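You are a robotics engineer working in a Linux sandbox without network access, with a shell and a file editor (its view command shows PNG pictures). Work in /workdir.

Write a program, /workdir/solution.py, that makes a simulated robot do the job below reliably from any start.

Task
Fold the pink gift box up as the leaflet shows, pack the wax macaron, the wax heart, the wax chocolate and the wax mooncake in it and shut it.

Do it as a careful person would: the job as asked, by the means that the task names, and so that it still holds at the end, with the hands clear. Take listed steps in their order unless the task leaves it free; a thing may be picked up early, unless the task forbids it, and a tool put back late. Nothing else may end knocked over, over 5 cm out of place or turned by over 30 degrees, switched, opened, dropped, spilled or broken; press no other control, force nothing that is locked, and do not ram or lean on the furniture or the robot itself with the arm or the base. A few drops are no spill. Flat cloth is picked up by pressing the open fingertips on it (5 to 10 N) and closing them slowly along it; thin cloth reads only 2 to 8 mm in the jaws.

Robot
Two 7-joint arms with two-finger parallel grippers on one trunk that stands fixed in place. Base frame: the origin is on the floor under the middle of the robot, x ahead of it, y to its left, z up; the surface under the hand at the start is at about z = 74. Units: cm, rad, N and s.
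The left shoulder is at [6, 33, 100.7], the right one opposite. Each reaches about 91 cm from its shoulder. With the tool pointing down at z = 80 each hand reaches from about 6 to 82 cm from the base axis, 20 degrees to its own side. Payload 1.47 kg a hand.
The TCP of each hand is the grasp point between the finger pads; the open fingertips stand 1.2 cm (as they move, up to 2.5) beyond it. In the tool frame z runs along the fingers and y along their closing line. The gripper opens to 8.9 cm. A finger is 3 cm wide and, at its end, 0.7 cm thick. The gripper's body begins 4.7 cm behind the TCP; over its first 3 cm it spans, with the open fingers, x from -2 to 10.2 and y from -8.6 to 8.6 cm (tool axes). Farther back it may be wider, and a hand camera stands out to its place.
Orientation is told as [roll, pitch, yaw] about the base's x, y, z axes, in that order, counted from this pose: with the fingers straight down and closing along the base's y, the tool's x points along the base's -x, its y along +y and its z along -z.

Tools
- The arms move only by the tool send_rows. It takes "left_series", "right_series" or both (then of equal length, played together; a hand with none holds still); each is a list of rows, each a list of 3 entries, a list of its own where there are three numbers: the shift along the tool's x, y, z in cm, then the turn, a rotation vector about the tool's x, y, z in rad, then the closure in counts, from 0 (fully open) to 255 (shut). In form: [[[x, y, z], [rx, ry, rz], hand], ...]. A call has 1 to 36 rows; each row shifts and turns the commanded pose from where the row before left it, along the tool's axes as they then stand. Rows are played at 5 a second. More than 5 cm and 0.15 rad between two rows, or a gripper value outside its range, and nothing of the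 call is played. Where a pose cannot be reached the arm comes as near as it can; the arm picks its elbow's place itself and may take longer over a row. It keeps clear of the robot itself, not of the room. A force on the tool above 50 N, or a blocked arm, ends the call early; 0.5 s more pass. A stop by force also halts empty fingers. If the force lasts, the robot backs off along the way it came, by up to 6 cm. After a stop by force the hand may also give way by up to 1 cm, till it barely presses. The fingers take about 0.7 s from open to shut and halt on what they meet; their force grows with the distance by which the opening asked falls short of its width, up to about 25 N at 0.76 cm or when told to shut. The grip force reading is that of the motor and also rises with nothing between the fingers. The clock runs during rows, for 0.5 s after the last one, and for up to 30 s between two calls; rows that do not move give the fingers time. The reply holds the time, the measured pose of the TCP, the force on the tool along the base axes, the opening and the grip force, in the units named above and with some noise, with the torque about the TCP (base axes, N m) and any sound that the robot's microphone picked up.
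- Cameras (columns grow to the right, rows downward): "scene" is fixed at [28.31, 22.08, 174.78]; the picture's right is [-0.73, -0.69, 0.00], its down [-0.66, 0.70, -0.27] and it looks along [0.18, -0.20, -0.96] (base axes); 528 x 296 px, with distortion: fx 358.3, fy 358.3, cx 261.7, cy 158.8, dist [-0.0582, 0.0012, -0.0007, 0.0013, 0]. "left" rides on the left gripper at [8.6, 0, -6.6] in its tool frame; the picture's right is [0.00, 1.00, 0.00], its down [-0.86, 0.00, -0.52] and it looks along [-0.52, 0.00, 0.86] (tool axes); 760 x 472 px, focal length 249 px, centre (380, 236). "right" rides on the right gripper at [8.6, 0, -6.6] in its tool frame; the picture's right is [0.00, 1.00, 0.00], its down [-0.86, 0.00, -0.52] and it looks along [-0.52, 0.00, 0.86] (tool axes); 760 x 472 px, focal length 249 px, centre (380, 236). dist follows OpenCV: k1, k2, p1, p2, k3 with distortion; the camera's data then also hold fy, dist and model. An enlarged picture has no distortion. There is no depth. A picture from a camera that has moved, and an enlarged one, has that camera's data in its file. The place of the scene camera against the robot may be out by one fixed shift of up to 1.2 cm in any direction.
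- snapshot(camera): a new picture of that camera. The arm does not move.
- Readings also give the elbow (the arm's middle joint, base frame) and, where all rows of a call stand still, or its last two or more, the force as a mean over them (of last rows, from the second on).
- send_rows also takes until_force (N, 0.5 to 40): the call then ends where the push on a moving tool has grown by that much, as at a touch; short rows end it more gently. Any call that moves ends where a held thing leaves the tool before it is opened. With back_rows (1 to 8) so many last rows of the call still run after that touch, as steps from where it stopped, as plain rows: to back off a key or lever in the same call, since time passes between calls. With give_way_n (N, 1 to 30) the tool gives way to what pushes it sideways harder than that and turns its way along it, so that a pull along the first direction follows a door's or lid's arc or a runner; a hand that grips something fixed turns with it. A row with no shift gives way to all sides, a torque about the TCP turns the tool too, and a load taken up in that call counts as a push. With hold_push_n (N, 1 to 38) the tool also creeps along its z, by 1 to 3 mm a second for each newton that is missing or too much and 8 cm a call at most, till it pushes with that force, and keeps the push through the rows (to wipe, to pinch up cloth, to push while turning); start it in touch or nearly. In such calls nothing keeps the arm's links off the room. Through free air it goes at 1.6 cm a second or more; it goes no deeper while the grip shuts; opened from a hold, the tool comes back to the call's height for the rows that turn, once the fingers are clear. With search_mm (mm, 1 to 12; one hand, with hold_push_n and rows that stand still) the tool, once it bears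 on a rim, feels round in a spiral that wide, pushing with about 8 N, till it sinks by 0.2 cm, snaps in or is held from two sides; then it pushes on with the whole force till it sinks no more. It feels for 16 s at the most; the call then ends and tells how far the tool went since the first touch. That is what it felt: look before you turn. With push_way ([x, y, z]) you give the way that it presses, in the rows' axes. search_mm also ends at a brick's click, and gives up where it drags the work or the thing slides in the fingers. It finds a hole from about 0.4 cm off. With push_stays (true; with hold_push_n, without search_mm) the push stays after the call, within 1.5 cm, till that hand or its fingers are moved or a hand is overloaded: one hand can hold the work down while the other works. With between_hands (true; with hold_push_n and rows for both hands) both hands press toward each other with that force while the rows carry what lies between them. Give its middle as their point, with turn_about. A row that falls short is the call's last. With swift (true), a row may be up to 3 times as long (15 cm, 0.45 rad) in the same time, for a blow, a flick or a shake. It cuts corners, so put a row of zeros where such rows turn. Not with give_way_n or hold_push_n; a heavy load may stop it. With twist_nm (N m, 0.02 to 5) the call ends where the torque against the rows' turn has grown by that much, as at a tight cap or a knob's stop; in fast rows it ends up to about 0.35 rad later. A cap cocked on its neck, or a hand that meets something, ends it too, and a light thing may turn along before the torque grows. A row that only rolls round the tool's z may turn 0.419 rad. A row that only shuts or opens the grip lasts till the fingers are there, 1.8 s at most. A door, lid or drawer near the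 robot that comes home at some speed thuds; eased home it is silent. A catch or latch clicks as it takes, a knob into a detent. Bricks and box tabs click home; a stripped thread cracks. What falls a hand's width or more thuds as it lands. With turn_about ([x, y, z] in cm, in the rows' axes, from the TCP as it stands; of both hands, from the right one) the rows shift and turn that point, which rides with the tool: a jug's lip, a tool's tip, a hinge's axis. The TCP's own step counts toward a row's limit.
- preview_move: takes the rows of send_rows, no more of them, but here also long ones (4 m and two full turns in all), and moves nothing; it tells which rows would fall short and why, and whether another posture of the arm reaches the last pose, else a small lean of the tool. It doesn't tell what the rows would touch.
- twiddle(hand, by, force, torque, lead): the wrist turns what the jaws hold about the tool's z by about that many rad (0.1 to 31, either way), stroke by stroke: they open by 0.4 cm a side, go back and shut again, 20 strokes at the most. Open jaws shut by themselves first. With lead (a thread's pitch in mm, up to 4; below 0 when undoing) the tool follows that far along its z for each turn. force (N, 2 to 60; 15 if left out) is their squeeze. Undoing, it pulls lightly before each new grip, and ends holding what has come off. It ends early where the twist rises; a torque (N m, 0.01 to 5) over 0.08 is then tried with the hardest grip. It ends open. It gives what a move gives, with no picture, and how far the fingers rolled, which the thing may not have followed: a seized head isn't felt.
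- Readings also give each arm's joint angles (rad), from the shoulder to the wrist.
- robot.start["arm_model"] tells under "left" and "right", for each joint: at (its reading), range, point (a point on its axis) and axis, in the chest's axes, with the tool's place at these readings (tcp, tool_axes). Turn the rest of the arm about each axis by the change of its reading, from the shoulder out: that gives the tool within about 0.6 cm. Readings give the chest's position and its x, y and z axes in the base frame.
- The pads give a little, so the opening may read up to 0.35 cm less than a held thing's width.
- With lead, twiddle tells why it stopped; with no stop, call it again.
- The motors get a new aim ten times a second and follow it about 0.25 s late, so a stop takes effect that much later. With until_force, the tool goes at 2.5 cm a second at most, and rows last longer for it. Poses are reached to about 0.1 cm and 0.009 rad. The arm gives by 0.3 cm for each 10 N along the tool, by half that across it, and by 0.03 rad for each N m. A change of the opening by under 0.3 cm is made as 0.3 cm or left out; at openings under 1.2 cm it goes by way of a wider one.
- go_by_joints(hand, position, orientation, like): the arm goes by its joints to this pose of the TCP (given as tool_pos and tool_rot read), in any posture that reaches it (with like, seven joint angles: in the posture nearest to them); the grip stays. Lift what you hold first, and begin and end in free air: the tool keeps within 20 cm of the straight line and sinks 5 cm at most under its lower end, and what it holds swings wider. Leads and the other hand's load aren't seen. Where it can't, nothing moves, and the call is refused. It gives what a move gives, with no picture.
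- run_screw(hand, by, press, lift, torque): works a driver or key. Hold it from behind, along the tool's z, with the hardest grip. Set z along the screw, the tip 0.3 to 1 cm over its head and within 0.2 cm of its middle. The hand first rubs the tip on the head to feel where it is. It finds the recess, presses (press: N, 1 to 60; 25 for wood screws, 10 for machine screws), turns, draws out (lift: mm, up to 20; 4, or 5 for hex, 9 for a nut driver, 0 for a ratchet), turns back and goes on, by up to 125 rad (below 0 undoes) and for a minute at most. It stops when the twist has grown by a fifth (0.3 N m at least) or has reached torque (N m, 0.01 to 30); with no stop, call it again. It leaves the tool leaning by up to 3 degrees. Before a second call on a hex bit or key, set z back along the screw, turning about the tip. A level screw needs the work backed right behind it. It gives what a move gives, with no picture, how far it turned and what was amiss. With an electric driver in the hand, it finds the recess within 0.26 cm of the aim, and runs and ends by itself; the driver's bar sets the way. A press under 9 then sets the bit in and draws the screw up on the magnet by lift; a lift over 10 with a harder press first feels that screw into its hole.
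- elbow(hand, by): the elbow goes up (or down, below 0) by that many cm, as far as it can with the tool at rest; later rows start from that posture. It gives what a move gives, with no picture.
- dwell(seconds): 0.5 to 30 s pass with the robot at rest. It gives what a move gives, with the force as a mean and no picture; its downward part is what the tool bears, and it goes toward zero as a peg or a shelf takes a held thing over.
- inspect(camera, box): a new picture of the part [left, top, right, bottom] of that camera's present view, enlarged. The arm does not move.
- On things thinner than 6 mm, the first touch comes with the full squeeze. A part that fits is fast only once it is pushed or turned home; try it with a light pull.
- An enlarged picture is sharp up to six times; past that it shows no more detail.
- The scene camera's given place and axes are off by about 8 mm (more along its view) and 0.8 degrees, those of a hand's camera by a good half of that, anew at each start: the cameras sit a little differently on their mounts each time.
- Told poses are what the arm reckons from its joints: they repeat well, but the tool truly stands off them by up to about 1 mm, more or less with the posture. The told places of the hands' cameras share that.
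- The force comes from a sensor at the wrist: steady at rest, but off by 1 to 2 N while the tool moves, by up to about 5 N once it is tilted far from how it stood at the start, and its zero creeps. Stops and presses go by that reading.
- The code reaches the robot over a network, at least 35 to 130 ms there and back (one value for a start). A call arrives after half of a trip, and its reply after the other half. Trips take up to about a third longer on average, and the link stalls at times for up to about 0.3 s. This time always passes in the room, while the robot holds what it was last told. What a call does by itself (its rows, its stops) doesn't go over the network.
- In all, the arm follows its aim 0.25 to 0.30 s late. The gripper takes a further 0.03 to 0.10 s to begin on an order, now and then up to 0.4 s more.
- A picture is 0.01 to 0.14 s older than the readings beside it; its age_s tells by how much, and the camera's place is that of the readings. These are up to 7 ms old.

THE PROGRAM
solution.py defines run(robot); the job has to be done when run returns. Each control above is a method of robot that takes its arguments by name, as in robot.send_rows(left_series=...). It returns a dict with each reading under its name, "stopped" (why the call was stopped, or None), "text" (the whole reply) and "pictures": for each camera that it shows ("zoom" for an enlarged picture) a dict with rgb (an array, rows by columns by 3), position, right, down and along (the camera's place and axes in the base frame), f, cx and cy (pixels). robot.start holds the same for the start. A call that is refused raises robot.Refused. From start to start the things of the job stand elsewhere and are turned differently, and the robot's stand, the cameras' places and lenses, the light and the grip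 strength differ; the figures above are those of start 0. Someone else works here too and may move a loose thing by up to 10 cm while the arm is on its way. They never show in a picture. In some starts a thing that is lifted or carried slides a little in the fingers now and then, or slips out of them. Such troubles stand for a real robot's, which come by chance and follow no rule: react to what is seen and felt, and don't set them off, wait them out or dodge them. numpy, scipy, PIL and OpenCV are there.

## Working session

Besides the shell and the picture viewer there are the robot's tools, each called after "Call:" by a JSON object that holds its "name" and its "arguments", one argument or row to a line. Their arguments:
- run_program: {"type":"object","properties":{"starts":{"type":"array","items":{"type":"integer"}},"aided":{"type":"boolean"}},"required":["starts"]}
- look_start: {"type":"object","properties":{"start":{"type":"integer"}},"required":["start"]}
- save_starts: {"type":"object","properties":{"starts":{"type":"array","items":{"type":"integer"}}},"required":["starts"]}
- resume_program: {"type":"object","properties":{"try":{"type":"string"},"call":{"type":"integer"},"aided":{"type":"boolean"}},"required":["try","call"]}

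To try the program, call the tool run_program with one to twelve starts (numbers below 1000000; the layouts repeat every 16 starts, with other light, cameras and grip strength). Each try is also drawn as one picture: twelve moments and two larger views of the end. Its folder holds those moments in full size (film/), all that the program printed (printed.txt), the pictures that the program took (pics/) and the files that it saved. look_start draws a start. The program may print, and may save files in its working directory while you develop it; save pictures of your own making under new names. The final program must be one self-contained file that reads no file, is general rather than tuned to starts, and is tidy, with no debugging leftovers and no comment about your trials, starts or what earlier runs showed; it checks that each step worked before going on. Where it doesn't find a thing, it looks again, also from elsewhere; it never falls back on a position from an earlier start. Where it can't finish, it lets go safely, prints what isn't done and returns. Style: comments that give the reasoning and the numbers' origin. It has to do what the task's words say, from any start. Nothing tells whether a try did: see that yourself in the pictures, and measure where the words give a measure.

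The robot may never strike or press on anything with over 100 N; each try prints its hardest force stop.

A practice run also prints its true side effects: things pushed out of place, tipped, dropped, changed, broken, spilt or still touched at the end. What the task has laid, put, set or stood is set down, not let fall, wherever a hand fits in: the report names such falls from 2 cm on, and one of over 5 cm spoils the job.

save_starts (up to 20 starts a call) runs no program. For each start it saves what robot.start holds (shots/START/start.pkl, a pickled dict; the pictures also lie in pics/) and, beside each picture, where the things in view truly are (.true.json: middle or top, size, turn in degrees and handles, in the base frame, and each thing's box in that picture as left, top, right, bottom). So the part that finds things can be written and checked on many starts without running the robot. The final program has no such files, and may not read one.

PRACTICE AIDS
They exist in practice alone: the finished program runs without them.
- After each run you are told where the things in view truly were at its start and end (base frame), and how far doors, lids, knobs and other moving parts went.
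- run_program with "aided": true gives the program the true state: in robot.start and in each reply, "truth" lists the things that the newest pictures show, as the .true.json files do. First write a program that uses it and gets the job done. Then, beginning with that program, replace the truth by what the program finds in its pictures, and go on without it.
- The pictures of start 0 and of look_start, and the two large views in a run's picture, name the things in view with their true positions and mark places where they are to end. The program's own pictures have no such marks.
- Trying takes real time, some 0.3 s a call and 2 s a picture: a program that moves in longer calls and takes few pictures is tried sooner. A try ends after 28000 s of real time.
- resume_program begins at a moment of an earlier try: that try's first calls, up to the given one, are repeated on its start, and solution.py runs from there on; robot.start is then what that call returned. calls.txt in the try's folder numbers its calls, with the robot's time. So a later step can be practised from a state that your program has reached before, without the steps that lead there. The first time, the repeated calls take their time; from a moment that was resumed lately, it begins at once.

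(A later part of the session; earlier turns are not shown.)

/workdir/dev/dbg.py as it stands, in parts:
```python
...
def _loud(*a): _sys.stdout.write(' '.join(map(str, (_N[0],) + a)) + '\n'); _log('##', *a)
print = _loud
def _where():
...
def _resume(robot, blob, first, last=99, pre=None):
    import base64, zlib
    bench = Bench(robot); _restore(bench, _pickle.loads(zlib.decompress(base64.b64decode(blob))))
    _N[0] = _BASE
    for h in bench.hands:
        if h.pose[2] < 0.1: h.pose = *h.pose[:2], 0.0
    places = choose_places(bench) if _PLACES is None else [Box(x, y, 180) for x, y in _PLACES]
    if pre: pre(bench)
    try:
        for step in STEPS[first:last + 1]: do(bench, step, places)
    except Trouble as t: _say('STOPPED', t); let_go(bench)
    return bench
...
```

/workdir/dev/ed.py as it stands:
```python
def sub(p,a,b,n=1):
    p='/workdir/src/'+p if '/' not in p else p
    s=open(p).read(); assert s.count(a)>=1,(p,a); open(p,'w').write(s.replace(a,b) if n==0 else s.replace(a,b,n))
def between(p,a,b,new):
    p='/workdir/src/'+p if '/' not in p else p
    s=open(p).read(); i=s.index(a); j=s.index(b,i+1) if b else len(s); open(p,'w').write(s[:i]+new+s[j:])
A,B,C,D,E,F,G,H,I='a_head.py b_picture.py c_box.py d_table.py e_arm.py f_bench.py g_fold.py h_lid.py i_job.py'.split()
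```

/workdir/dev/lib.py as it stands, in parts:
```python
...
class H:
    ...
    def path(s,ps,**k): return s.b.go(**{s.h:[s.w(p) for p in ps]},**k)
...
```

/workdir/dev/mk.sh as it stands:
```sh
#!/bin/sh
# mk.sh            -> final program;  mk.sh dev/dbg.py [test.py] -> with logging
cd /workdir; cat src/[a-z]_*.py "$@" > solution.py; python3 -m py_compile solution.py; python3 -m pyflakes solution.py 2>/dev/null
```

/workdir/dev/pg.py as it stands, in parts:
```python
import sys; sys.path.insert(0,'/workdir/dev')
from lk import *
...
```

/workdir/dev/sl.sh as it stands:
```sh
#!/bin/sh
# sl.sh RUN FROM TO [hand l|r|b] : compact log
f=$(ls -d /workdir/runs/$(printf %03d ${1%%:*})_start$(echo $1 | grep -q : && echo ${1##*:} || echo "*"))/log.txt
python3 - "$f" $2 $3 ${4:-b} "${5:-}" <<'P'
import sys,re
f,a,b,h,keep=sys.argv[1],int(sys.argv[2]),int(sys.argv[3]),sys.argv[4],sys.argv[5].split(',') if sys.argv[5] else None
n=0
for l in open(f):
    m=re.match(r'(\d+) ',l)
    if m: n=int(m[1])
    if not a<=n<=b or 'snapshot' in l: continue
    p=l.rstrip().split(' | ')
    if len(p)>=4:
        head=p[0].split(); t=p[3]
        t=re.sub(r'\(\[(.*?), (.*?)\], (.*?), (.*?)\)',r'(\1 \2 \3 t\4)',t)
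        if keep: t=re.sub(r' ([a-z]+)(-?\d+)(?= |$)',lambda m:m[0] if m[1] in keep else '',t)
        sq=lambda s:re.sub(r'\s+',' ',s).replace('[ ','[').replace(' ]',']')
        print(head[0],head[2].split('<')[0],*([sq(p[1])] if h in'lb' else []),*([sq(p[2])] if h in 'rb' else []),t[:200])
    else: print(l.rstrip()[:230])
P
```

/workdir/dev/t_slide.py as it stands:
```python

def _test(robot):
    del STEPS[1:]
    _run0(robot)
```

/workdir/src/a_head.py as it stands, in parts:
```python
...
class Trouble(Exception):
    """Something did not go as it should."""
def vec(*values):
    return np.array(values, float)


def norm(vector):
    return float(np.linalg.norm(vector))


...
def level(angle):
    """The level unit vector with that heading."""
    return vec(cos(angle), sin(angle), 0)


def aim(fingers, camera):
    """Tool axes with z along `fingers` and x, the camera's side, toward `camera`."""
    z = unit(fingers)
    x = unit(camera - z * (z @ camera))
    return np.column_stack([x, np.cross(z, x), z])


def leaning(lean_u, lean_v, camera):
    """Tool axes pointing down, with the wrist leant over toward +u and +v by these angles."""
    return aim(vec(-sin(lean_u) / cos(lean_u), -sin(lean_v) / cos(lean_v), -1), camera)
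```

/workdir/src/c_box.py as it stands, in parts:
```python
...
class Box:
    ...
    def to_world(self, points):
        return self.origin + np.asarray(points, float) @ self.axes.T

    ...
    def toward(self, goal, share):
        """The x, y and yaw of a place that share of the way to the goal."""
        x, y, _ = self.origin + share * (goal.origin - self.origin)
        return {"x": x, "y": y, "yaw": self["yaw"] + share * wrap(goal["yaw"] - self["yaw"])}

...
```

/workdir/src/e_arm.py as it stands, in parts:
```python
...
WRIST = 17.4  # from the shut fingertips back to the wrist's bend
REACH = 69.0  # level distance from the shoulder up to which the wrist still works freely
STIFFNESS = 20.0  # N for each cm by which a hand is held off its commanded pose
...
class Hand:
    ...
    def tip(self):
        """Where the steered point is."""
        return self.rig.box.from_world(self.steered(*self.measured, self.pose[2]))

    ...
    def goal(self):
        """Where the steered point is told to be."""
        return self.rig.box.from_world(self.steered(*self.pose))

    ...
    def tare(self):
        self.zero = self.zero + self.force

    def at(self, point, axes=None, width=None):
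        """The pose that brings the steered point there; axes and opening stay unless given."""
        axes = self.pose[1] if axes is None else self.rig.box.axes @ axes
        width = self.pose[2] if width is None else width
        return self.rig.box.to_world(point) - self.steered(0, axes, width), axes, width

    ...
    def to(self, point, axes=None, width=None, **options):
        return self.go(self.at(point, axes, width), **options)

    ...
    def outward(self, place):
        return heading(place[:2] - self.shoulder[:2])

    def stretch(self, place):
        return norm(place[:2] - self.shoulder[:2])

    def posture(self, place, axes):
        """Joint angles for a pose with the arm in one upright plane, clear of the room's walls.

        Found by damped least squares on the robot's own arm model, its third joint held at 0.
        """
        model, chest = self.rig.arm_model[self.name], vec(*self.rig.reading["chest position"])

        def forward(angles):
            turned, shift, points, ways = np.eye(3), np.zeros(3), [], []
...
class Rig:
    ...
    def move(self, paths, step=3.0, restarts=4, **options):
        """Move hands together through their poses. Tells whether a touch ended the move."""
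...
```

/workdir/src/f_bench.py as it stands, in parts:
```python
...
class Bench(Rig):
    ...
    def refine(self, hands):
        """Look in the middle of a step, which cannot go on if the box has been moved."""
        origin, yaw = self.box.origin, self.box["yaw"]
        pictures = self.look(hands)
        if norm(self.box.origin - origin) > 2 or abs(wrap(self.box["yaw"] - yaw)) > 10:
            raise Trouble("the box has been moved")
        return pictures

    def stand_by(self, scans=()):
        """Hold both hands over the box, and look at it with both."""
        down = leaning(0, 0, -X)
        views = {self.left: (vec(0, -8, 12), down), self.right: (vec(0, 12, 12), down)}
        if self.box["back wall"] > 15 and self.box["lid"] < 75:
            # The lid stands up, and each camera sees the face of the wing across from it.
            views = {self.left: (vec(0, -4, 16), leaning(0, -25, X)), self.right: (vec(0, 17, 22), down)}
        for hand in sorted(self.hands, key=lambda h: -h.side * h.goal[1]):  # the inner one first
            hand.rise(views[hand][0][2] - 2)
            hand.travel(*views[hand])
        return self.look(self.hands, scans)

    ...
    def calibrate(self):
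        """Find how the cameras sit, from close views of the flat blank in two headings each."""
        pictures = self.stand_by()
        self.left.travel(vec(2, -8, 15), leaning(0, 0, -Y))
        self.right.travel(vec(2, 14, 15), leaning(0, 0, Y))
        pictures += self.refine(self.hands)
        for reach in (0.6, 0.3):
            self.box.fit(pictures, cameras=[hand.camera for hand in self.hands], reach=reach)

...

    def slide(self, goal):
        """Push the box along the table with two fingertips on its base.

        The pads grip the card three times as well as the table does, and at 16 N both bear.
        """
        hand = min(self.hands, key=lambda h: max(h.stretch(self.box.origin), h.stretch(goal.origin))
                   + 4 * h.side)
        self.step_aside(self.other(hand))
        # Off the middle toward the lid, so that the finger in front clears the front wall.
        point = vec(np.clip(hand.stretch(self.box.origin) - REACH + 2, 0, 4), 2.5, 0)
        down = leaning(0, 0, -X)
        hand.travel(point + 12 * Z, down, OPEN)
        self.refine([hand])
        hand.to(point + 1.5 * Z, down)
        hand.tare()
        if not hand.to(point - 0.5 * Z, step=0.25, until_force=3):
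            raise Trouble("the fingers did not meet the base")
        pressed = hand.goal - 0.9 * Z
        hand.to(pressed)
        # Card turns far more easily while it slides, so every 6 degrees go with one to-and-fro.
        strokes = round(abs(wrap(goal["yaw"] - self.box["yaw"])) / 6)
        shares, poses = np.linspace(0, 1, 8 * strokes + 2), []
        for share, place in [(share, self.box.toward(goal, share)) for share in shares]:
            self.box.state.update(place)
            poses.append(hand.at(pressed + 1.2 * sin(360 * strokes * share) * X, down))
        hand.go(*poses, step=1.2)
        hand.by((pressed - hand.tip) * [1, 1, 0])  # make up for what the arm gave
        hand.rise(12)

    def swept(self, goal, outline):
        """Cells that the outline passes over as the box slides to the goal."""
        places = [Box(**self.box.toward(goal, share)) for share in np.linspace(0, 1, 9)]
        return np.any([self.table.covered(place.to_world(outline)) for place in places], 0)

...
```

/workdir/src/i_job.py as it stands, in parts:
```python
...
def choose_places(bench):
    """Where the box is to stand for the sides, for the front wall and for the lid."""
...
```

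Call:
{"name": "run_program", "arguments": {
  "starts": [0,4,5,10],
  "aided": true
}}

```text
start 0: the program ran to its end; ended at 112 s after 81 calls; force stops 0; side effects: none; picture: runs/071_start0/film.png
truly, at the start (base frame, cm): pink gift box middle [49.5, -2.1, 74.1], turned -167.0 degrees; wax macaron middle [52.2, 24.7, 75.0], turned -151.0 degrees; pink gift box inside top [49.5, -2.2, 74.3], turned -167.0 degrees; wax heart middle [64.6, 36.2, 74.9], turned 125.0 degrees; wax chocolate middle [62.0, -28.6, 74.8], turned 67.0 degrees; wax mooncake middle [43.3, -27.6, 74.9], turned -128.0 degrees; pink gift box right back ear middle [42.0, -11.9, 74.1], turned to 0.0 degrees (shut 90.0, open 0.0); pink gift box right lid wing middle [44.7, -19.1, 74.1], turned to 0.0 degrees (shut 90.0, open 0.0); pink gift box back wall middle [51.3, -9.7, 74.1], turned to -0.0 degrees (shut 90.0, open 0.0); pink gift box lid middle [53.0, -16.9, 74.1], turned to -0.0 degrees (shut 90.0, open 0.0); pink gift box right side middle [40.1, -4.3, 74.1], turned to 0.0 degrees (shut 90.0, open 0.0); pink gift box lid flap middle [54.6, -23.6, 74.1], turned to 0.0 degrees (shut 90.0, open 0.0); pink gift box left lid wing middle [61.5, -15.1, 74.1], turned to 0.0 degrees (shut 90.0, open 0.0); core pin middle [47.0, 35.5, 77.3], turned -90.0 degrees; pink gift box left back ear middle [60.6, -7.4, 74.1], turned to 0.0 degrees (shut 90.0, open 0.0); pink gift box right front ear middle [38.3, 3.5, 74.1], turned to -0.0 degrees (shut 90.0, open 0.0)
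truly, at the end (base frame, cm): pink gift box middle [47.0, 0.2, 74.2], turned -177.0 degrees; wax macaron middle [52.2, 24.7, 75.0], turned -151.0 degrees; pink gift box inside top [47.1, 0.0, 74.3], turned -177.0 degrees; wax heart middle [64.6, 36.2, 74.9], turned 125.0 degrees; wax chocolate middle [62.0, -28.6, 74.8], turned 67.0 degrees; wax mooncake middle [42.7, -28.8, 74.9], turned -129.0 degrees; core pin middle [47.0, 35.5, 77.3], turned -90.0 degrees; pink gift box lid flap middle [48.2, -21.9, 74.1], turned to 0.0 degrees (shut 90.0, open 0.0); pin block middle [47.0, 41.5, 75.0], turned -90.0 degrees; pink gift box right lid wing middle [39.2, -15.7, 74.2], turned to 0.4 degrees (shut 90.0, open 0.0); pink gift box lid middle [47.8, -15.0, 74.2], turned to -0.0 degrees (shut 90.0, open 0.0); pink gift box inner wall middle [46.4, 12.6, 74.2], turned to -0.0 degrees (shut 90.0, open 0.0); pink gift box wall top middle [46.5, 10.4, 74.2], turned to -0.0 degrees (shut 90.0, open 0.0); pink gift box left lid wing middle [56.4, -14.8, 74.2], turned to 0.2 degrees (shut 90.0, open 0.0); pink gift box right back ear middle [37.9, -8.1, 74.2], turned to 0.8 degrees (shut 90.0, open 0.0); pink gift box front wall middle [46.6, 8.1, 74.2], turned to 0.0 degrees (shut 90.0, open 0.0)
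truly, parts that move: pink gift box right back ear turns from 90 (shut) to 0 (open) degrees: 0 at the start, 0 to 0.8 on the way, 0.8 at the end; pink gift box right lid wing turns from 90 (shut) to 0 (open) degrees: 0 at the start, 0 to 0.4 on the way, 0.4 at the end; pink gift box back wall turns from 90 (shut) to 0 (open) degrees: -0 at the start, -0 to 0.1 on the way, -0 at the end; pink gift box lid turns from 90 (shut) to 0 (open) degrees: -0 at the start, -0.1 to -0 on the way, -0 at the end; pink gift box right side turns from 90 (shut) to 0 (open) degrees: 0 at the start, 0 to 0.7 on the way, 0.7 at the end; pink gift box lid flap turns from 90 (shut) to 0 (open) degrees: 0 at the start, 0 to 0 on the way, 0 at the end; pink gift box left lid wing turns from 90 (shut) to 0 (open) degrees: 0 at the start, 0 to 0.2 on the way, 0.2 at the end; pink gift box left back ear turns from 90 (shut) to 0 (open) degrees: 0 at the start, 0 to 0.6 on the way, 0.6 at the end
77 The box is folded, packed and shut.
81 end calls 81 clock 112.2 real 93

start 4: the program ran to its end; ended at 107 s after 76 calls; force stops 0; side effects: none; picture: runs/071_start4/film.png
truly, at the start (base frame, cm): pink gift box middle [59.9, -5.9, 74.1], turned 150.0 degrees; wax macaron middle [58.1, 17.1, 75.0], turned -20.0 degrees; pink gift box inside top [59.9, -6.1, 74.3], turned 150.0 degrees; wax heart middle [75.4, 27.1, 74.9], turned -45.0 degrees; wax chocolate middle [66.9, -28.0, 74.8], turned 38.0 degrees; wax mooncake middle [48.8, -35.3, 74.9], turned -70.0 degrees; pink gift box right lid wing middle [44.8, -15.0, 74.1], turned to 0.0 degrees (shut 90.0, open 0.0); pink gift box lid flap middle [48.9, -25.1, 74.1], turned to 0.0 degrees (shut 90.0, open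 0.0); pink gift box lid middle [52.3, -19.1, 74.1], turned to -0.0 degrees (shut 90.0, open 0.0); pink gift box right back ear middle [47.7, -7.9, 74.1], turned to 0.0 degrees (shut 90.0, open 0.0); pink gift box back wall middle [56.0, -12.8, 74.1], turned to -0.0 degrees (shut 90.0, open 0.0); core pin middle [52.0, 35.5, 77.3], turned -90.0 degrees; pink gift box left lid wing middle [59.7, -23.6, 74.1], turned to 0.0 degrees (shut 90.0, open 0.0); core pin middle [52.0, 39.5, 77.3], turned -90.0 degrees; pink gift box right front ear middle [55.6, 5.8, 74.1], turned to -0.0 degrees (shut 90.0, open 0.0); pink gift box right side middle [51.6, -1.1, 74.1], turned to 0.0 degrees (shut 90.0, open 0.0)
truly, at the end (base frame, cm): pink gift box middle [49.9, -3.7, 74.1], turned 176.0 degrees; wax macaron middle [58.1, 17.1, 75.0], turned -20.0 degrees; pink gift box inside top [49.9, -3.9, 74.3], turned 176.0 degrees; wax heart middle [75.4, 27.1, 74.9], turned -45.0 degrees; wax chocolate middle [66.9, -28.0, 74.8], turned 38.0 degrees; wax mooncake middle [48.8, -35.3, 74.9], turned -70.0 degrees; core pin middle [52.0, 35.5, 77.3], turned -90.0 degrees; core pin middle [52.0, 39.5, 77.3], turned -90.0 degrees; pink gift box lid flap middle [48.4, -25.8, 74.2], turned to -0.0 degrees (shut 90.0, open 0.0); core pin middle [52.0, 43.5, 77.3], turned -90.0 degrees; pink gift box right lid wing middle [40.3, -18.5, 74.2], turned to 0.3 degrees (shut 90.0, open 0.0); pink gift box lid middle [48.9, -18.9, 74.2], turned to -0.0 degrees (shut 90.0, open 0.0); pin block middle [52.0, 41.5, 75.0], turned -90.0 degrees; pink gift box left lid wing middle [57.5, -19.7, 74.2], turned to 0.5 degrees (shut 90.0, open 0.0); pink gift box right back ear middle [39.8, -10.8, 74.2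], turned to 0.1 degrees (shut 90.0, open 0.0); pink gift box back wall middle [49.4, -11.6, 74.2], turned to 0.0 degrees (shut 90.0, open 0.0)
truly, parts that move: pink gift box right lid wing turns from 90 (shut) to 0 (open) degrees: 0 at the start, 0 to 0.3 on the way, 0.3 at the end; pink gift box lid flap turns from 90 (shut) to 0 (open) degrees: 0 at the start, 0 to 0 on the way, -0 at the end; pink gift box lid turns from 90 (shut) to 0 (open) degrees: -0 at the start, -0 to -0 on the way, -0 at the end; pink gift box right back ear turns from 90 (shut) to 0 (open) degrees: 0 at the start, 0 to 0.1 on the way, 0.1 at the end; pink gift box back wall turns from 90 (shut) to 0 (open) degrees: -0 at the start, -0 to -0 on the way, 0 at the end; pink gift box left lid wing turns from 90 (shut) to 0 (open) degrees: 0 at the start, 0 to 0.5 on the way, 0.5 at the end; pink gift box right front ear turns from 90 (shut) to 0 (open) degrees: -0 at the start, -0 to 0.2 on the way, 0.2 at the end; pink gift box right side turns from 90 (shut) to 0 (open) degrees: 0 at the start, 0 to 0.8 on the way, 0.8 at the end
72 The box is folded, packed and shut.
76 end calls 76 clock 106.6 real 96

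start 5: the program ran to its end; ended at 173 s after 115 calls; force stops 1, the hardest at 50 N; side effects: none; picture: runs/071_start5/film.png
truly, at the start (base frame, cm): pink gift box middle [52.0, 1.0, 74.1], turned -149.0 degrees; wax macaron middle [66.8, 24.0, 75.0], turned -140.0 degrees; pink gift box inside top [52.0, 0.8, 74.3], turned -149.0 degrees; wax heart middle [44.8, 20.3, 74.9], turned -102.0 degrees; wax chocolate middle [65.7, -26.1, 74.8], turned 46.0 degrees; wax mooncake middle [54.2, -24.4, 74.9], turned 90.0 degrees; core pin middle [47.0, 30.5, 77.3], turned -90.0 degrees; pink gift box inner wall middle [45.5, 11.6, 74.1], turned to 0.0 degrees (shut 90.0, open 0.0); pink gift box wall top middle [46.7, 9.7, 74.1], turned to -0.0 degrees (shut 90.0, open 0.0); core pin middle [47.0, 34.5, 77.3], turned -90.0 degrees; pink gift box front wall middle [47.9, 7.7, 74.1], turned to -0.0 degrees (shut 90.0, open 0.0); pink gift box left front ear middle [56.0, 12.8, 74.1], turned to -0.0 degrees (shut 90.0, open 0.0); pink gift box right front ear middle [39.6, 2.8, 74.1], turned to -0.0 degrees (shut 90.0, open 0.0); core pin middle [47.0, 38.5, 77.3], turned -90.0 degrees; pink gift box right back ear middle [47.8, -10.6, 74.1], turned to 0.0 degrees (shut 90.0, open 0.0); pink gift box right lid wing middle [52.6, -16.7, 74.1], turned to 0.0 degrees (shut 90.0, open 0.0)
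truly, at the end (base frame, cm): pink gift box middle [44.1, 0.5, 74.1], turned -177.0 degrees; wax macaron middle [66.8, 24.0, 75.0], turned -140.0 degrees; pink gift box inside top [44.1, 0.3, 74.3], turned -177.0 degrees; wax heart middle [44.8, 20.3, 74.9], turned -102.0 degrees; wax chocolate middle [65.7, -26.1, 74.8], turned 46.0 degrees; wax mooncake middle [54.8, -27.7, 74.9], turned 95.0 degrees; core pin middle [47.0, 30.5, 77.3], turned -90.0 degrees; core pin middle [47.0, 34.5, 77.3], turned -90.0 degrees; pin block middle [47.0, 36.5, 75.0], turned -90.0 degrees; pink gift box lid flap middle [45.3, -21.6, 74.2], turned to -0.0 degrees (shut 90.0, open 0.0); brass thumb nut middle [57.0, 32.5, 74.8], turned -90.0 degrees; pink gift box lid middle [44.9, -14.7, 74.2], turned to 0.0 degrees (shut 90.0, open 0.0); pink gift box right lid wing middle [36.3, -15.4, 74.2], turned to 0.7 degrees (shut 90.0, open 0.0); brass thumb nut middle [57.0, 40.0, 74.8], turned -90.0 degrees; pink gift box inner wall middle [43.4, 12.9, 74.2], turned to -0.0 degrees (shut 90.0, open 0.0); pink gift box wall top middle [43.6, 10.6, 74.2], turned to -0.0 degrees (shut 90.0, open 0.0)
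truly, parts that move: pink gift box inner wall turns from 90 (shut) to 0 (open) degrees: 0 at the start, 0 to 0 on the way, -0 at the end; pink gift box wall top turns from 90 (shut) to 0 (open) degrees: -0 at the start, -0 to -0 on the way, -0 at the end; pink gift box front wall turns from 90 (shut) to 0 (open) degrees: -0 at the start, -0 to -0 on the way, 0 at the end; pink gift box left front ear turns from 90 (shut) to 0 (open) degrees: -0 at the start, -0 to -0 on the way, -0 at the end; pink gift box right front ear turns from 90 (shut) to 0 (open) degrees: -0 at the start, -0 to -0 on the way, -0 at the end; pink gift box right back ear turns from 90 (shut) to 0 (open) degrees: 0 at the start, 0 to 1.4 on the way, 1.1 at the end; pink gift box right lid wing turns from 90 (shut) to 0 (open) degrees: 0 at the start, 0 to 0.7 on the way, 0.7 at the end; pink gift box right side turns from 90 (shut) to 0 (open) degrees: 0 at the start, 0 to 1.4 on the way, 1.2 at the end
40 Trying again, since stopped in row 32 (right hand): the force on the tool passed its limit at 50 N (the readings are from after the stop); the commanded pose is now the measured one
111 The box is folded, packed and shut.
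115 end calls 115 clock 173.3 real 140

start 10: the program ran to its end; ended at 164 s after 116 calls; force stops 0; side effects: none; picture: runs/071_start10/film.png
truly, at the start (base frame, cm): pink gift box middle [55.3, 0.3, 74.1], turned -147.0 degrees; wax macaron middle [55.9, 21.9, 75.0], turned 170.0 degrees; pink gift box inside top [55.4, 0.1, 74.3], turned -147.0 degrees; wax heart middle [46.3, 19.3, 74.9], turned 171.0 degrees; wax chocolate middle [47.9, -17.9, 74.8], turned 169.0 degrees; wax mooncake middle [54.8, -31.8, 74.9], turned -98.0 degrees; pink gift box inner wall middle [48.6, 10.7, 74.1], turned to 0.0 degrees (shut 90.0, open 0.0); pink gift box wall top middle [49.8, 8.8, 74.1], turned to -0.0 degrees (shut 90.0, open 0.0); core pin middle [47.0, 30.5, 77.3], turned -90.0 degrees; pink gift box front wall middle [51.1, 6.9, 74.1], turned to -0.0 degrees (shut 90.0, open 0.0); pink gift box right front ear middle [42.9, 1.8, 74.1], turned to -0.0 degrees (shut 90.0, open 0.0); pink gift box right back ear middle [51.5, -11.5, 74.1], turned to 0.0 degrees (shut 90.0, open 0.0); core pin middle [47.0, 34.5, 77.3], turned -90.0 degrees; pink gift box left front ear middle [59.1, 12.2, 74.1], turned to -0.0 degrees (shut 90.0, open 0.0); pink gift box right side middle [47.2, -4.9, 74.1], turned to 0.0 degrees (shut 90.0, open 0.0); pink gift box right lid wing middle [56.5, -17.4, 74.1], turned to 0.0 degrees (shut 90.0, open 0.0)
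truly, at the end (base frame, cm): pink gift box middle [47.7, -3.7, 74.1], turned -177.0 degrees; wax macaron middle [55.9, 21.9, 75.0], turned 170.0 degrees; pink gift box inside top [47.7, -3.9, 74.3], turned -177.0 degrees; wax heart middle [46.3, 19.3, 74.9], turned 171.0 degrees; wax chocolate middle [47.2, -32.4, 74.8], turned -149.0 degrees; wax mooncake middle [54.8, -31.8, 74.9], turned -98.0 degrees; core pin middle [47.0, 30.5, 77.3], turned -90.0 degrees; core pin middle [47.0, 34.5, 77.3], turned -90.0 degrees; core pin middle [47.0, 38.5, 77.3], turned -90.0 degrees; core pin middle [47.0, 42.5, 77.3], turned -90.0 degrees; pin block middle [47.0, 36.5, 75.0], turned -90.0 degrees; pink gift box lid flap middle [48.9, -25.8, 74.2], turned to -0.0 degrees (shut 90.0, open 0.0); pink gift box right lid wing middle [39.9, -19.6, 74.2], turned to 0.6 degrees (shut 90.0, open 0.0); pink gift box lid middle [48.5, -18.9, 74.2], turned to 0.0 degrees (shut 90.0, open 0.0); brass thumb nut middle [57.0, 32.5, 74.8], turned -90.0 degrees; brass thumb nut middle [57.0, 40.0, 74.8], turned -90.0 degrees
truly, parts that move: pink gift box inner wall turns from 90 (shut) to 0 (open) degrees: 0 at the start, 0 to 0 on the way, -0 at the end; pink gift box wall top turns from 90 (shut) to 0 (open) degrees: -0 at the start, -0 to -0 on the way, -0 at the end; pink gift box front wall turns from 90 (shut) to 0 (open) degrees: -0 at the start, -0 to -0 on the way, 0 at the end; pink gift box right front ear turns from 90 (shut) to 0 (open) degrees: -0 at the start, -0 to -0 on the way, -0 at the end; pink gift box right back ear turns from 90 (shut) to 0 (open) degrees: 0 at the start, 0 to 1.4 on the way, 1.3 at the end; pink gift box left front ear turns from 90 (shut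) to 0 (open) degrees: -0 at the start, -0 to -0 on the way, 0 at the end; pink gift box right side turns from 90 (shut) to 0 (open) degrees: 0 at the start, 0 to 1.1 on the way, 1.1 at the end; pink gift box right lid wing turns from 90 (shut) to 0 (open) degrees: 0 at the start, 0 to 0.6 on the way, 0.6 at the end
112 The box is folded, packed and shut.
116 end calls 116 clock 164.1 real 137
```

```bash
cd /workdir; sh dev/sl.sh 71:5 12 112 r x | grep -E 'slide|look|!|Trying' | cut -c1-190 | head -70; for s in 0 4 10; do echo; grep -E 'look' runs/071_start$s/log.txt | grep stand_by | cut -c1-120; done
```

```text
look 31 stand_by:945<settle:1016 s0.93 [51.85  1.04 30.85] err [-0.15  0.04 -0.15]
look 36 slide:979<settle:1013 s0.96 [51.72  1.02 31.07] err [-0.28  0.02  0.07]
37 slide:980 r [-0.09 2.51 1.51] F[-0.1 -0.1 0.1] w8.88 (52.0 1.0 -149.0 t0)
38 slide:982 r [-0.01 2.51 0.21] F[-0.5 -0.1 0.5] w8.88 (52.0 1.0 -149.0 t0)
39 slide:985 r [-0.16 2.5 0.18] F[5.1 0.4 14.4] w8.93 (52.1 1.1 -149.0 t0)
40 slide:992 r [-2.98 1.91 0.05] F[0.2 -0.2 2.6] w8.99 (47.5 1.0 -160.0 t0)  stopped in row 32 (right hand): the force on the tool passed its limit at 50 N (the readings are from after the s
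##   ! 40 slide:992<settle:1013 stopped in row 32 (right hand): the force on the tool passed its limit at 50 N (the readings are from after the stop); the commanded pose is now the measured 
## Trying again, since stopped in row 32 (right hand): the force on the tool passed its limit at 50 N (the readings are from after the stop); the commanded pose is now the measured one
look 49 stand_by:945 s0.84 [47.38  1.01 19.97] err [-0.12  0.01 -0.03]
look 54 slide:979<settle:1013 s0.97 [47.23  1.   20.22] err [-0.27 -0.    0.22]
55 slide:980 r [-0.04 2.48 1.55] F[0.2 0. -0.1] w8.85 (47.5 1.0 -160.0 t0)
56 slide:982 r [-0.05 2.49 0.22] F[-0.1 0. 0.7] w8.88 (47.5 1.0 -160.0 t0)
57 slide:985 r [-0.21 2.41 0.16] F[3.4 0.8 14.8] w8.93 (47.6 1.1 -160.0 t0)
58 slide:992 r [-0.48 2.38 -0.16] F[-3.3 -0.5 8.2] w9.13 (44.9 0.8 -169.0 t0)
59 slide:993 r [-0.01 2.51 -0.16] F[-3. -0.6 7.3] w9.13 (44.5 0.8 -169.0 t0)
##   ! 60 rise:693<slide:994 stopped in row 3 (right hand): the held thing left the tool; the commanded pose is now the measured one
look 66 stand_by:945<settle:1016 s0.94 [44.14  0.8  10.97] err [-0.16  0.1  -0.03]
look 71 slide:979<settle:1013 s0.96 [44.02  0.73 11.17] err [-0.28  0.03  0.17]
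72 slide:980 r [-0.06 2.47 1.54] F[-0.6 -0.4 0.4] w8.88 (44.3 0.7 -169.0 t0)
73 slide:982 r [-0.06 2.47 0.22] F[0.4 0.5 0.1] w8.88 (44.3 0.7 -169.0 t0)
74 slide:985 r [-0.18 2.39 0.17] F[4.3 2.4 15.7] w8.93 (44.4 0.8 -169.0 t0)
75 slide:992 r [-0.52 2.41 -0.09] F[-2.8 1.1 8.5] w9.13 (44.7 0.7 -174.0 t0)
76 slide:993 r [-0.04 2.43 -0.09] F[-3.2 0.4 8.] w9.13 (44.2 0.7 -174.0 t0)
look 82 stand_by:945<settle:1016 s0.77 [43.83  0.77  5.5 ] err [-0.27  0.07 -0.5 ]
look 87 slide:979<settle:1013 s0.97 [43.82  0.69  5.47] err [-0.28 -0.01 -0.53]
88 slide:980 r [-0.01 2.51 1.52] F[0.3 0.9 -0.3] w8.85 (44.1 0.7 -174.0 t0)
89 slide:982 r [-0.08 2.5 0.25] F[-0.5 -0.6 0.8] w8.85 (44.1 0.7 -174.0 t0)
90 slide:985 r [-0.08 2.43 0.18] F[4.7 3.2 17.1] w8.93 (44.1 0.7 -174.0 t0)
91 slide:992 r [-0.42 2.35 -0.06] F[-3. -1.3 7.3] w9.13 (44.5 0.6 -177.0 t0)
92 slide:993 r [-0.09 2.43 -0.08] F[-3.3 -1.1 7.7] w9.13 (44.2 0.5 -177.0 t0)
##   ! 93 rise:693<slide:994 stopped in row 3 (right hand): the held thing left the tool; the commanded pose is now the measured one
look 99 stand_by:945<settle:1016 s0.87 [43.88  0.55  2.75] err [-0.22  0.05 -0.25]
look 103 stand_by:945<calibrate:958 s0.93 [43.94  0.54  2.59] err [-0.16  0.04 -0.41]
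look 107 calibrate:961 s0.97 [44.    0.56  2.73] err [-0.1   0.06 -0.27]
look 111 stand_by:945 s0.95 [43.98  0.52  2.68] err [-0.12  0.02 -0.32]

look 31 stand_by:945<settle:1016 s0.96 [49.5  -2.11 13.56] err [ 0.   -0.01  0.56] 
look 48 stand_by:945<settle:1016 s0.94 [47.24 -0.33  6.42] err [ 0.04 -0.03  0.42] 
look 65 stand_by:945<settle:1016 s0.93 [47.05  0.19  3.05] err [ 0.05 -0.01  0.05] 
look 69 stand_by:945<calibrate:958 s0.92 [47.05  0.17  3.03] err [ 0.05 -0.03  0.03] 
look 77 stand_by:945 s0.92 [47.08  0.22  3.21] err [0.08 0.02 0.21] 

look 27 stand_by:945<settle:1016 s0.90 [ 52.03  -3.24 -13.47] err [ 0.03  0.06 -0.47] 
look 43 stand_by:945<settle:1016 s0.90 [50.61 -3.31 -6.71] err [ 0.01 -0.01  0.29] 
look 60 stand_by:945<settle:1016 s0.90 [49.98 -3.68 -3.92] err [0.08 0.02 0.08] 
look 64 stand_by:945<calibrate:958 s0.90 [49.98 -3.7  -3.94] err [0.08 0.   0.06] 
look 72 stand_by:945 s0.90 [49.98 -3.66 -3.82] err [0.08 0.04 0.18] 

look 31 stand_by:945<settle:1016 s0.97 [55.29  0.38 32.71] err [-0.01  0.08 -0.29] 
look 49 stand_by:945<settle:1016 s0.93 [48.63 -2.54 18.89] err [ 0.03  0.16 -0.11] 
look 66 stand_by:945<settle:1016 s0.90 [47.67 -3.22 10.1 ] err [-0.03  0.18  0.1 ] 
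look 83 stand_by:945<settle:1016 s0.90 [47.74 -3.49  5.42] err [-0.06  0.11  0.42] 
look 100 stand_by:945<settle:1016 s0.90 [47.68 -3.6   2.95] err [-0.02  0.1  -0.05] 
look 104 stand_by:945<calibrate:958 s0.90 [47.7  -3.57  2.96] err [ 0.    0.13 -0.04] 
look 112 stand_by:945 s0.91 [47.69 -3.6   3.  ] err [-0.01  0.1  -0.  ] 
```

```bash
cd /workdir; cat > /tmp/e1.py <<'EOF'
import sys; sys.path.insert(0,'/workdir/dev')
from ed import *
between(F,"    def slide(","    def swept(",'''    def slide(self, goal):
        """Push the box along the table, with one hand on its base and the other on its lid.

        The pads grip the card three times as well as the table does.
        """
        points = {self.left: vec(0, -1, 0), self.right: vec(0, 19, 0)}
        axes = {hand: hand.reaching(point) for hand, point in points.items()}
        self.move({hand: [hand.at(points[hand] + 3 * Z, axes[hand])] for hand in self.hands})
        for hand in self.hands:
            hand.tare()
            if not hand.to(points[hand] - 0.5 * Z, step=0.4, until_force=3) or hand.tip[2] > 1.5:
                raise Trouble("the fingers did not meet the card")
        points = {hand: hand.goal - 11 / STIFFNESS * Z for hand in self.hands}
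        count = 2 + int(max(norm(goal.to_world(point) - self.box.to_world(point))
                            for point in points.values()))
        paths = {hand: [] for hand in self.hands}
        for place in [self.box.toward(goal, share) for share in np.r_[0, np.linspace(0, 1, count)]]:
            self.box.state.update(place)
            for hand in self.hands:
                paths[hand].append(hand.at(points[hand], axes[hand]))
        self.move(paths)
        for hand in self.hands:  # make up for what the arms gave
            paths[hand] = [hand.at(2 * points[hand] - vec(*hand.tip[:2], points[hand][2]))]
        self.move(paths)
        self.move({hand: [hand.at(points[hand] + 10 * Z)] for hand in self.hands})

''')
sub(E,'''    def posture(self''','''    def reaching(self, point):
        """Tool axes that point down at a point, leant back as far as its distance asks for."""
        place = self.rig.box.to_world(point)
        lean = np.clip((self.stretch(place) - REACH) / WRIST, 0, 0.6)
        return aim(lean * level(self.outward(place) - self.rig.box["yaw"]) - Z, -X)

    def posture(self''')
between(F,"        down = leaning(0, 0, -X)\n        views =","        for hand in sorted(",'''        points = {self.left: vec(0, -8, 12), self.right: vec(0, 12, 12)}
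        views = {hand: (point, hand.reaching(point)) for hand, point in points.items()}
        if self.box["back wall"] > 15 and self.box["lid"] < 75:
            # The lid stands up, and each camera sees the face of the wing across from it.
            views = {self.left: (vec(0, -4, 16), leaning(0, -25, X)),
                     self.right: (vec(0, 17, 22), leaning(0, 0, -X))}
''')
sub(I,'''        places = choose_places(bench)
''','''        places = choose_places(bench)
        bench.stand_by()
''')
sub(F,'''        pictures = self.stand_by()
        self.left.travel''','''        pictures = self.refine(self.hands)
        self.left.travel''')
EOF
python3 /tmp/e1.py; sh dev/mk.sh dev/dbg.py dev/t_slide.py; sed -i "s/^print = _loud/def print(*a): (_say if 'is folded' in a[0] else _loud)(*a)/" dev/dbg.py; sh dev/mk.sh dev/dbg.py dev/t_slide.py
```

```text
(no output)
```

Call:
{"name": "run_program", "arguments": {
  "starts": [3,5],
  "aided": true
}}

```text
start 3: the program ran to its end; ended at 146 s after 108 calls; force stops 0; side effects: none; picture: runs/072_start3/film.png
truly, at the start (base frame, cm): pink gift box middle [65.9, -15.4, 74.1], turned 168.0 degrees; wax macaron middle [55.5, 5.7, 75.0], turned -136.0 degrees; pink gift box inside top [65.9, -15.5, 74.3], turned 168.0 degrees; wax heart middle [74.5, 8.1, 74.9], turned 71.0 degrees; wax chocolate middle [53.3, -42.9, 74.8], turned 159.0 degrees; wax mooncake middle [75.4, -29.4, 74.9], turned -165.0 degrees; pink gift box lid flap middle [61.4, -37.0, 74.1], turned to 0.0 degrees (shut 90.0, open 0.0); pink gift box right lid wing middle [54.3, -28.8, 74.1], turned to 0.0 degrees (shut 90.0, open 0.0); pink gift box lid middle [62.8, -30.3, 74.1], turned to -0.0 degrees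 (shut 90.0, open 0.0); pink gift box right back ear middle [54.9, -21.0, 74.1], turned to 0.0 degrees (shut 90.0, open 0.0); pink gift box back wall middle [64.3, -23.1, 74.1], turned to -0.0 degrees (shut 90.0, open 0.0); pink gift box right front ear middle [58.2, -5.6, 74.1], turned to -0.0 degrees (shut 90.0, open 0.0); pink gift box left lid wing middle [71.2, -32.3, 74.1], turned to 0.0 degrees (shut 90.0, open 0.0); core pin middle [57.0, 25.5, 77.3], turned -90.0 degrees; pink gift box left back ear middle [73.7, -25.0, 74.1], turned to 0.0 degrees (shut 90.0, open 0.0); pink gift box right side middle [56.5, -13.4, 74.1], turned to 0.0 degrees (shut 90.0, open 0.0)
truly, at the end (base frame, cm): pink gift box middle [53.6, -4.0, 74.1], turned 179.0 degrees; wax macaron middle [61.0, 15.2, 75.0], turned -135.0 degrees; pink gift box inside top [53.6, -4.2, 74.3], turned 179.0 degrees; wax heart middle [74.5, 8.1, 74.9], turned 71.0 degrees; wax chocolate middle [53.3, -42.9, 74.8], turned 159.0 degrees; wax mooncake middle [75.9, -38.0, 74.9], turned -173.0 degrees; core pin middle [57.0, 29.5, 77.3], turned -90.0 degrees; core pin middle [57.0, 33.5, 77.3], turned -90.0 degrees; core pin middle [57.0, 25.5, 77.3], turned -90.0 degrees; pink gift box right lid wing middle [44.6, -19.3, 74.2], turned to 0.7 degrees (shut 90.0, open 0.0); pink gift box lid flap middle [53.1, -26.1, 74.2], turned to 0.4 degrees (shut 90.0, open 0.0); pin block middle [57.0, 31.5, 75.0], turned -90.0 degrees; pink gift box lid middle [53.2, -19.2, 74.2], turned to 0.0 degrees (shut 90.0, open 0.0); pink gift box right back ear middle [43.8, -11.6, 74.2], turned to 0.1 degrees (shut 90.0, open 0.0); pink gift box back wall middle [53.4, -11.9, 74.2], turned to 0.0 degrees (shut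 90.0, open 0.0); pink gift box left lid wing middle [61.8, -19.7, 74.2], turned to 0.2 degrees (shut 90.0, open 0.0)
truly, parts that move: pink gift box lid flap turns from 90 (shut) to 0 (open) degrees: 0 at the start, 0 to 0.4 on the way, 0.4 at the end; pink gift box right lid wing turns from 90 (shut) to 0 (open) degrees: 0 at the start, 0 to 0.7 on the way, 0.7 at the end; pink gift box lid turns from 90 (shut) to 0 (open) degrees: -0 at the start, -0 to -0 on the way, 0 at the end; pink gift box right back ear turns from 90 (shut) to 0 (open) degrees: 0 at the start, 0 to 0.1 on the way, 0.1 at the end; pink gift box back wall turns from 90 (shut) to 0 (open) degrees: -0 at the start, -0 to -0 on the way, 0 at the end; pink gift box right front ear turns from 90 (shut) to 0 (open) degrees: -0 at the start, -0 to -0 on the way, 0 at the end; pink gift box left lid wing turns from 90 (shut) to 0 (open) degrees: 0 at the start, 0 to 0.2 on the way, 0.2 at the end; pink gift box left back ear turns from 90 (shut) to 0 (open) degrees: 0 at the start, 0 to 0.3 on the way, 0.3 at the end
108 end calls 108 clock 146.3 real 130

start 5: the program ran to its end; ended at 154 s after 110 calls; force stops 0; side effects: none; picture: runs/072_start5/film.png
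truly, at the start (base frame, cm): pink gift box middle [52.0, 1.0, 74.1], turned -149.0 degrees; wax macaron middle [66.8, 24.0, 75.0], turned -140.0 degrees; pink gift box inside top [52.0, 0.8, 74.3], turned -149.0 degrees; wax heart middle [44.8, 20.3, 74.9], turned -102.0 degrees; wax chocolate middle [65.7, -26.1, 74.8], turned 46.0 degrees; wax mooncake middle [54.2, -24.4, 74.9], turned 90.0 degrees; core pin middle [47.0, 30.5, 77.3], turned -90.0 degrees; pink gift box inner wall middle [45.5, 11.6, 74.1], turned to 0.0 degrees (shut 90.0, open 0.0); pink gift box wall top middle [46.7, 9.7, 74.1], turned to -0.0 degrees (shut 90.0, open 0.0); core pin middle [47.0, 34.5, 77.3], turned -90.0 degrees; pink gift box front wall middle [47.9, 7.7, 74.1], turned to -0.0 degrees (shut 90.0, open 0.0); pink gift box left front ear middle [56.0, 12.8, 74.1], turned to -0.0 degrees (shut 90.0, open 0.0); pink gift box right front ear middle [39.6, 2.8, 74.1], turned to -0.0 degrees (shut 90.0, open 0.0); core pin middle [47.0, 38.5, 77.3], turned -90.0 degrees; pink gift box right back ear middle [47.8, -10.6, 74.1], turned to 0.0 degrees (shut 90.0, open 0.0); pink gift box right lid wing middle [52.6, -16.7, 74.1], turned to 0.0 degrees (shut 90.0, open 0.0)
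truly, at the end (base frame, cm): pink gift box middle [52.2, -0.1, 74.1], turned -176.0 degrees; wax macaron middle [66.8, 24.0, 75.0], turned -140.0 degrees; pink gift box inside top [52.2, -0.3, 74.3], turned -176.0 degrees; wax heart middle [44.8, 20.3, 74.9], turned -102.0 degrees; wax chocolate middle [65.7, -26.1, 74.8], turned 46.0 degrees; wax mooncake middle [54.1, -28.4, 74.9], turned 84.0 degrees; core pin middle [47.0, 30.5, 77.3], turned -90.0 degrees; core pin middle [47.0, 34.5, 77.3], turned -90.0 degrees; core pin middle [47.0, 38.5, 77.3], turned -90.0 degrees; pin block middle [47.0, 36.5, 75.0], turned -90.0 degrees; brass thumb nut middle [57.0, 32.5, 74.8], turned -90.0 degrees; pink gift box lid flap middle [53.7, -22.2, 74.2], turned to 0.2 degrees (shut 90.0, open 0.0); pink gift box right lid wing middle [44.7, -16.2, 74.2], turned to 0.2 degrees (shut 90.0, open 0.0); brass thumb nut middle [57.0, 40.0, 74.8], turned -90.0 degrees; pink gift box lid middle [53.2, -15.3, 74.1], turned to -0.0 degrees (shut 90.0, open 0.0); pink gift box inner wall middle [51.3, 12.3, 74.2], turned to -0.0 degrees (shut 90.0, open 0.0)
truly, parts that move: pink gift box inner wall turns from 90 (shut) to 0 (open) degrees: 0 at the start, 0 to 0 on the way, -0 at the end; pink gift box wall top turns from 90 (shut) to 0 (open) degrees: -0 at the start, -0 to -0 on the way, -0 at the end; pink gift box front wall turns from 90 (shut) to 0 (open) degrees: -0 at the start, -0 to -0 on the way, 0 at the end; pink gift box left front ear turns from 90 (shut) to 0 (open) degrees: -0 at the start, -0 to -0 on the way, 0 at the end; pink gift box right front ear turns from 90 (shut) to 0 (open) degrees: -0 at the start, -0 to -0 on the way, 0 at the end; pink gift box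 right back ear turns from 90 (shut) to 0 (open) degrees: 0 at the start, 0 to 0.1 on the way, 0.1 at the end; pink gift box right lid wing turns from 90 (shut) to 0 (open) degrees: 0 at the start, 0 to 0.3 on the way, 0.2 at the end; pink gift box right side turns from 90 (shut) to 0 (open) degrees: 0 at the start, 0 to 0.1 on the way, 0.1 at the end
110 end calls 110 clock 153.4 real 138
```

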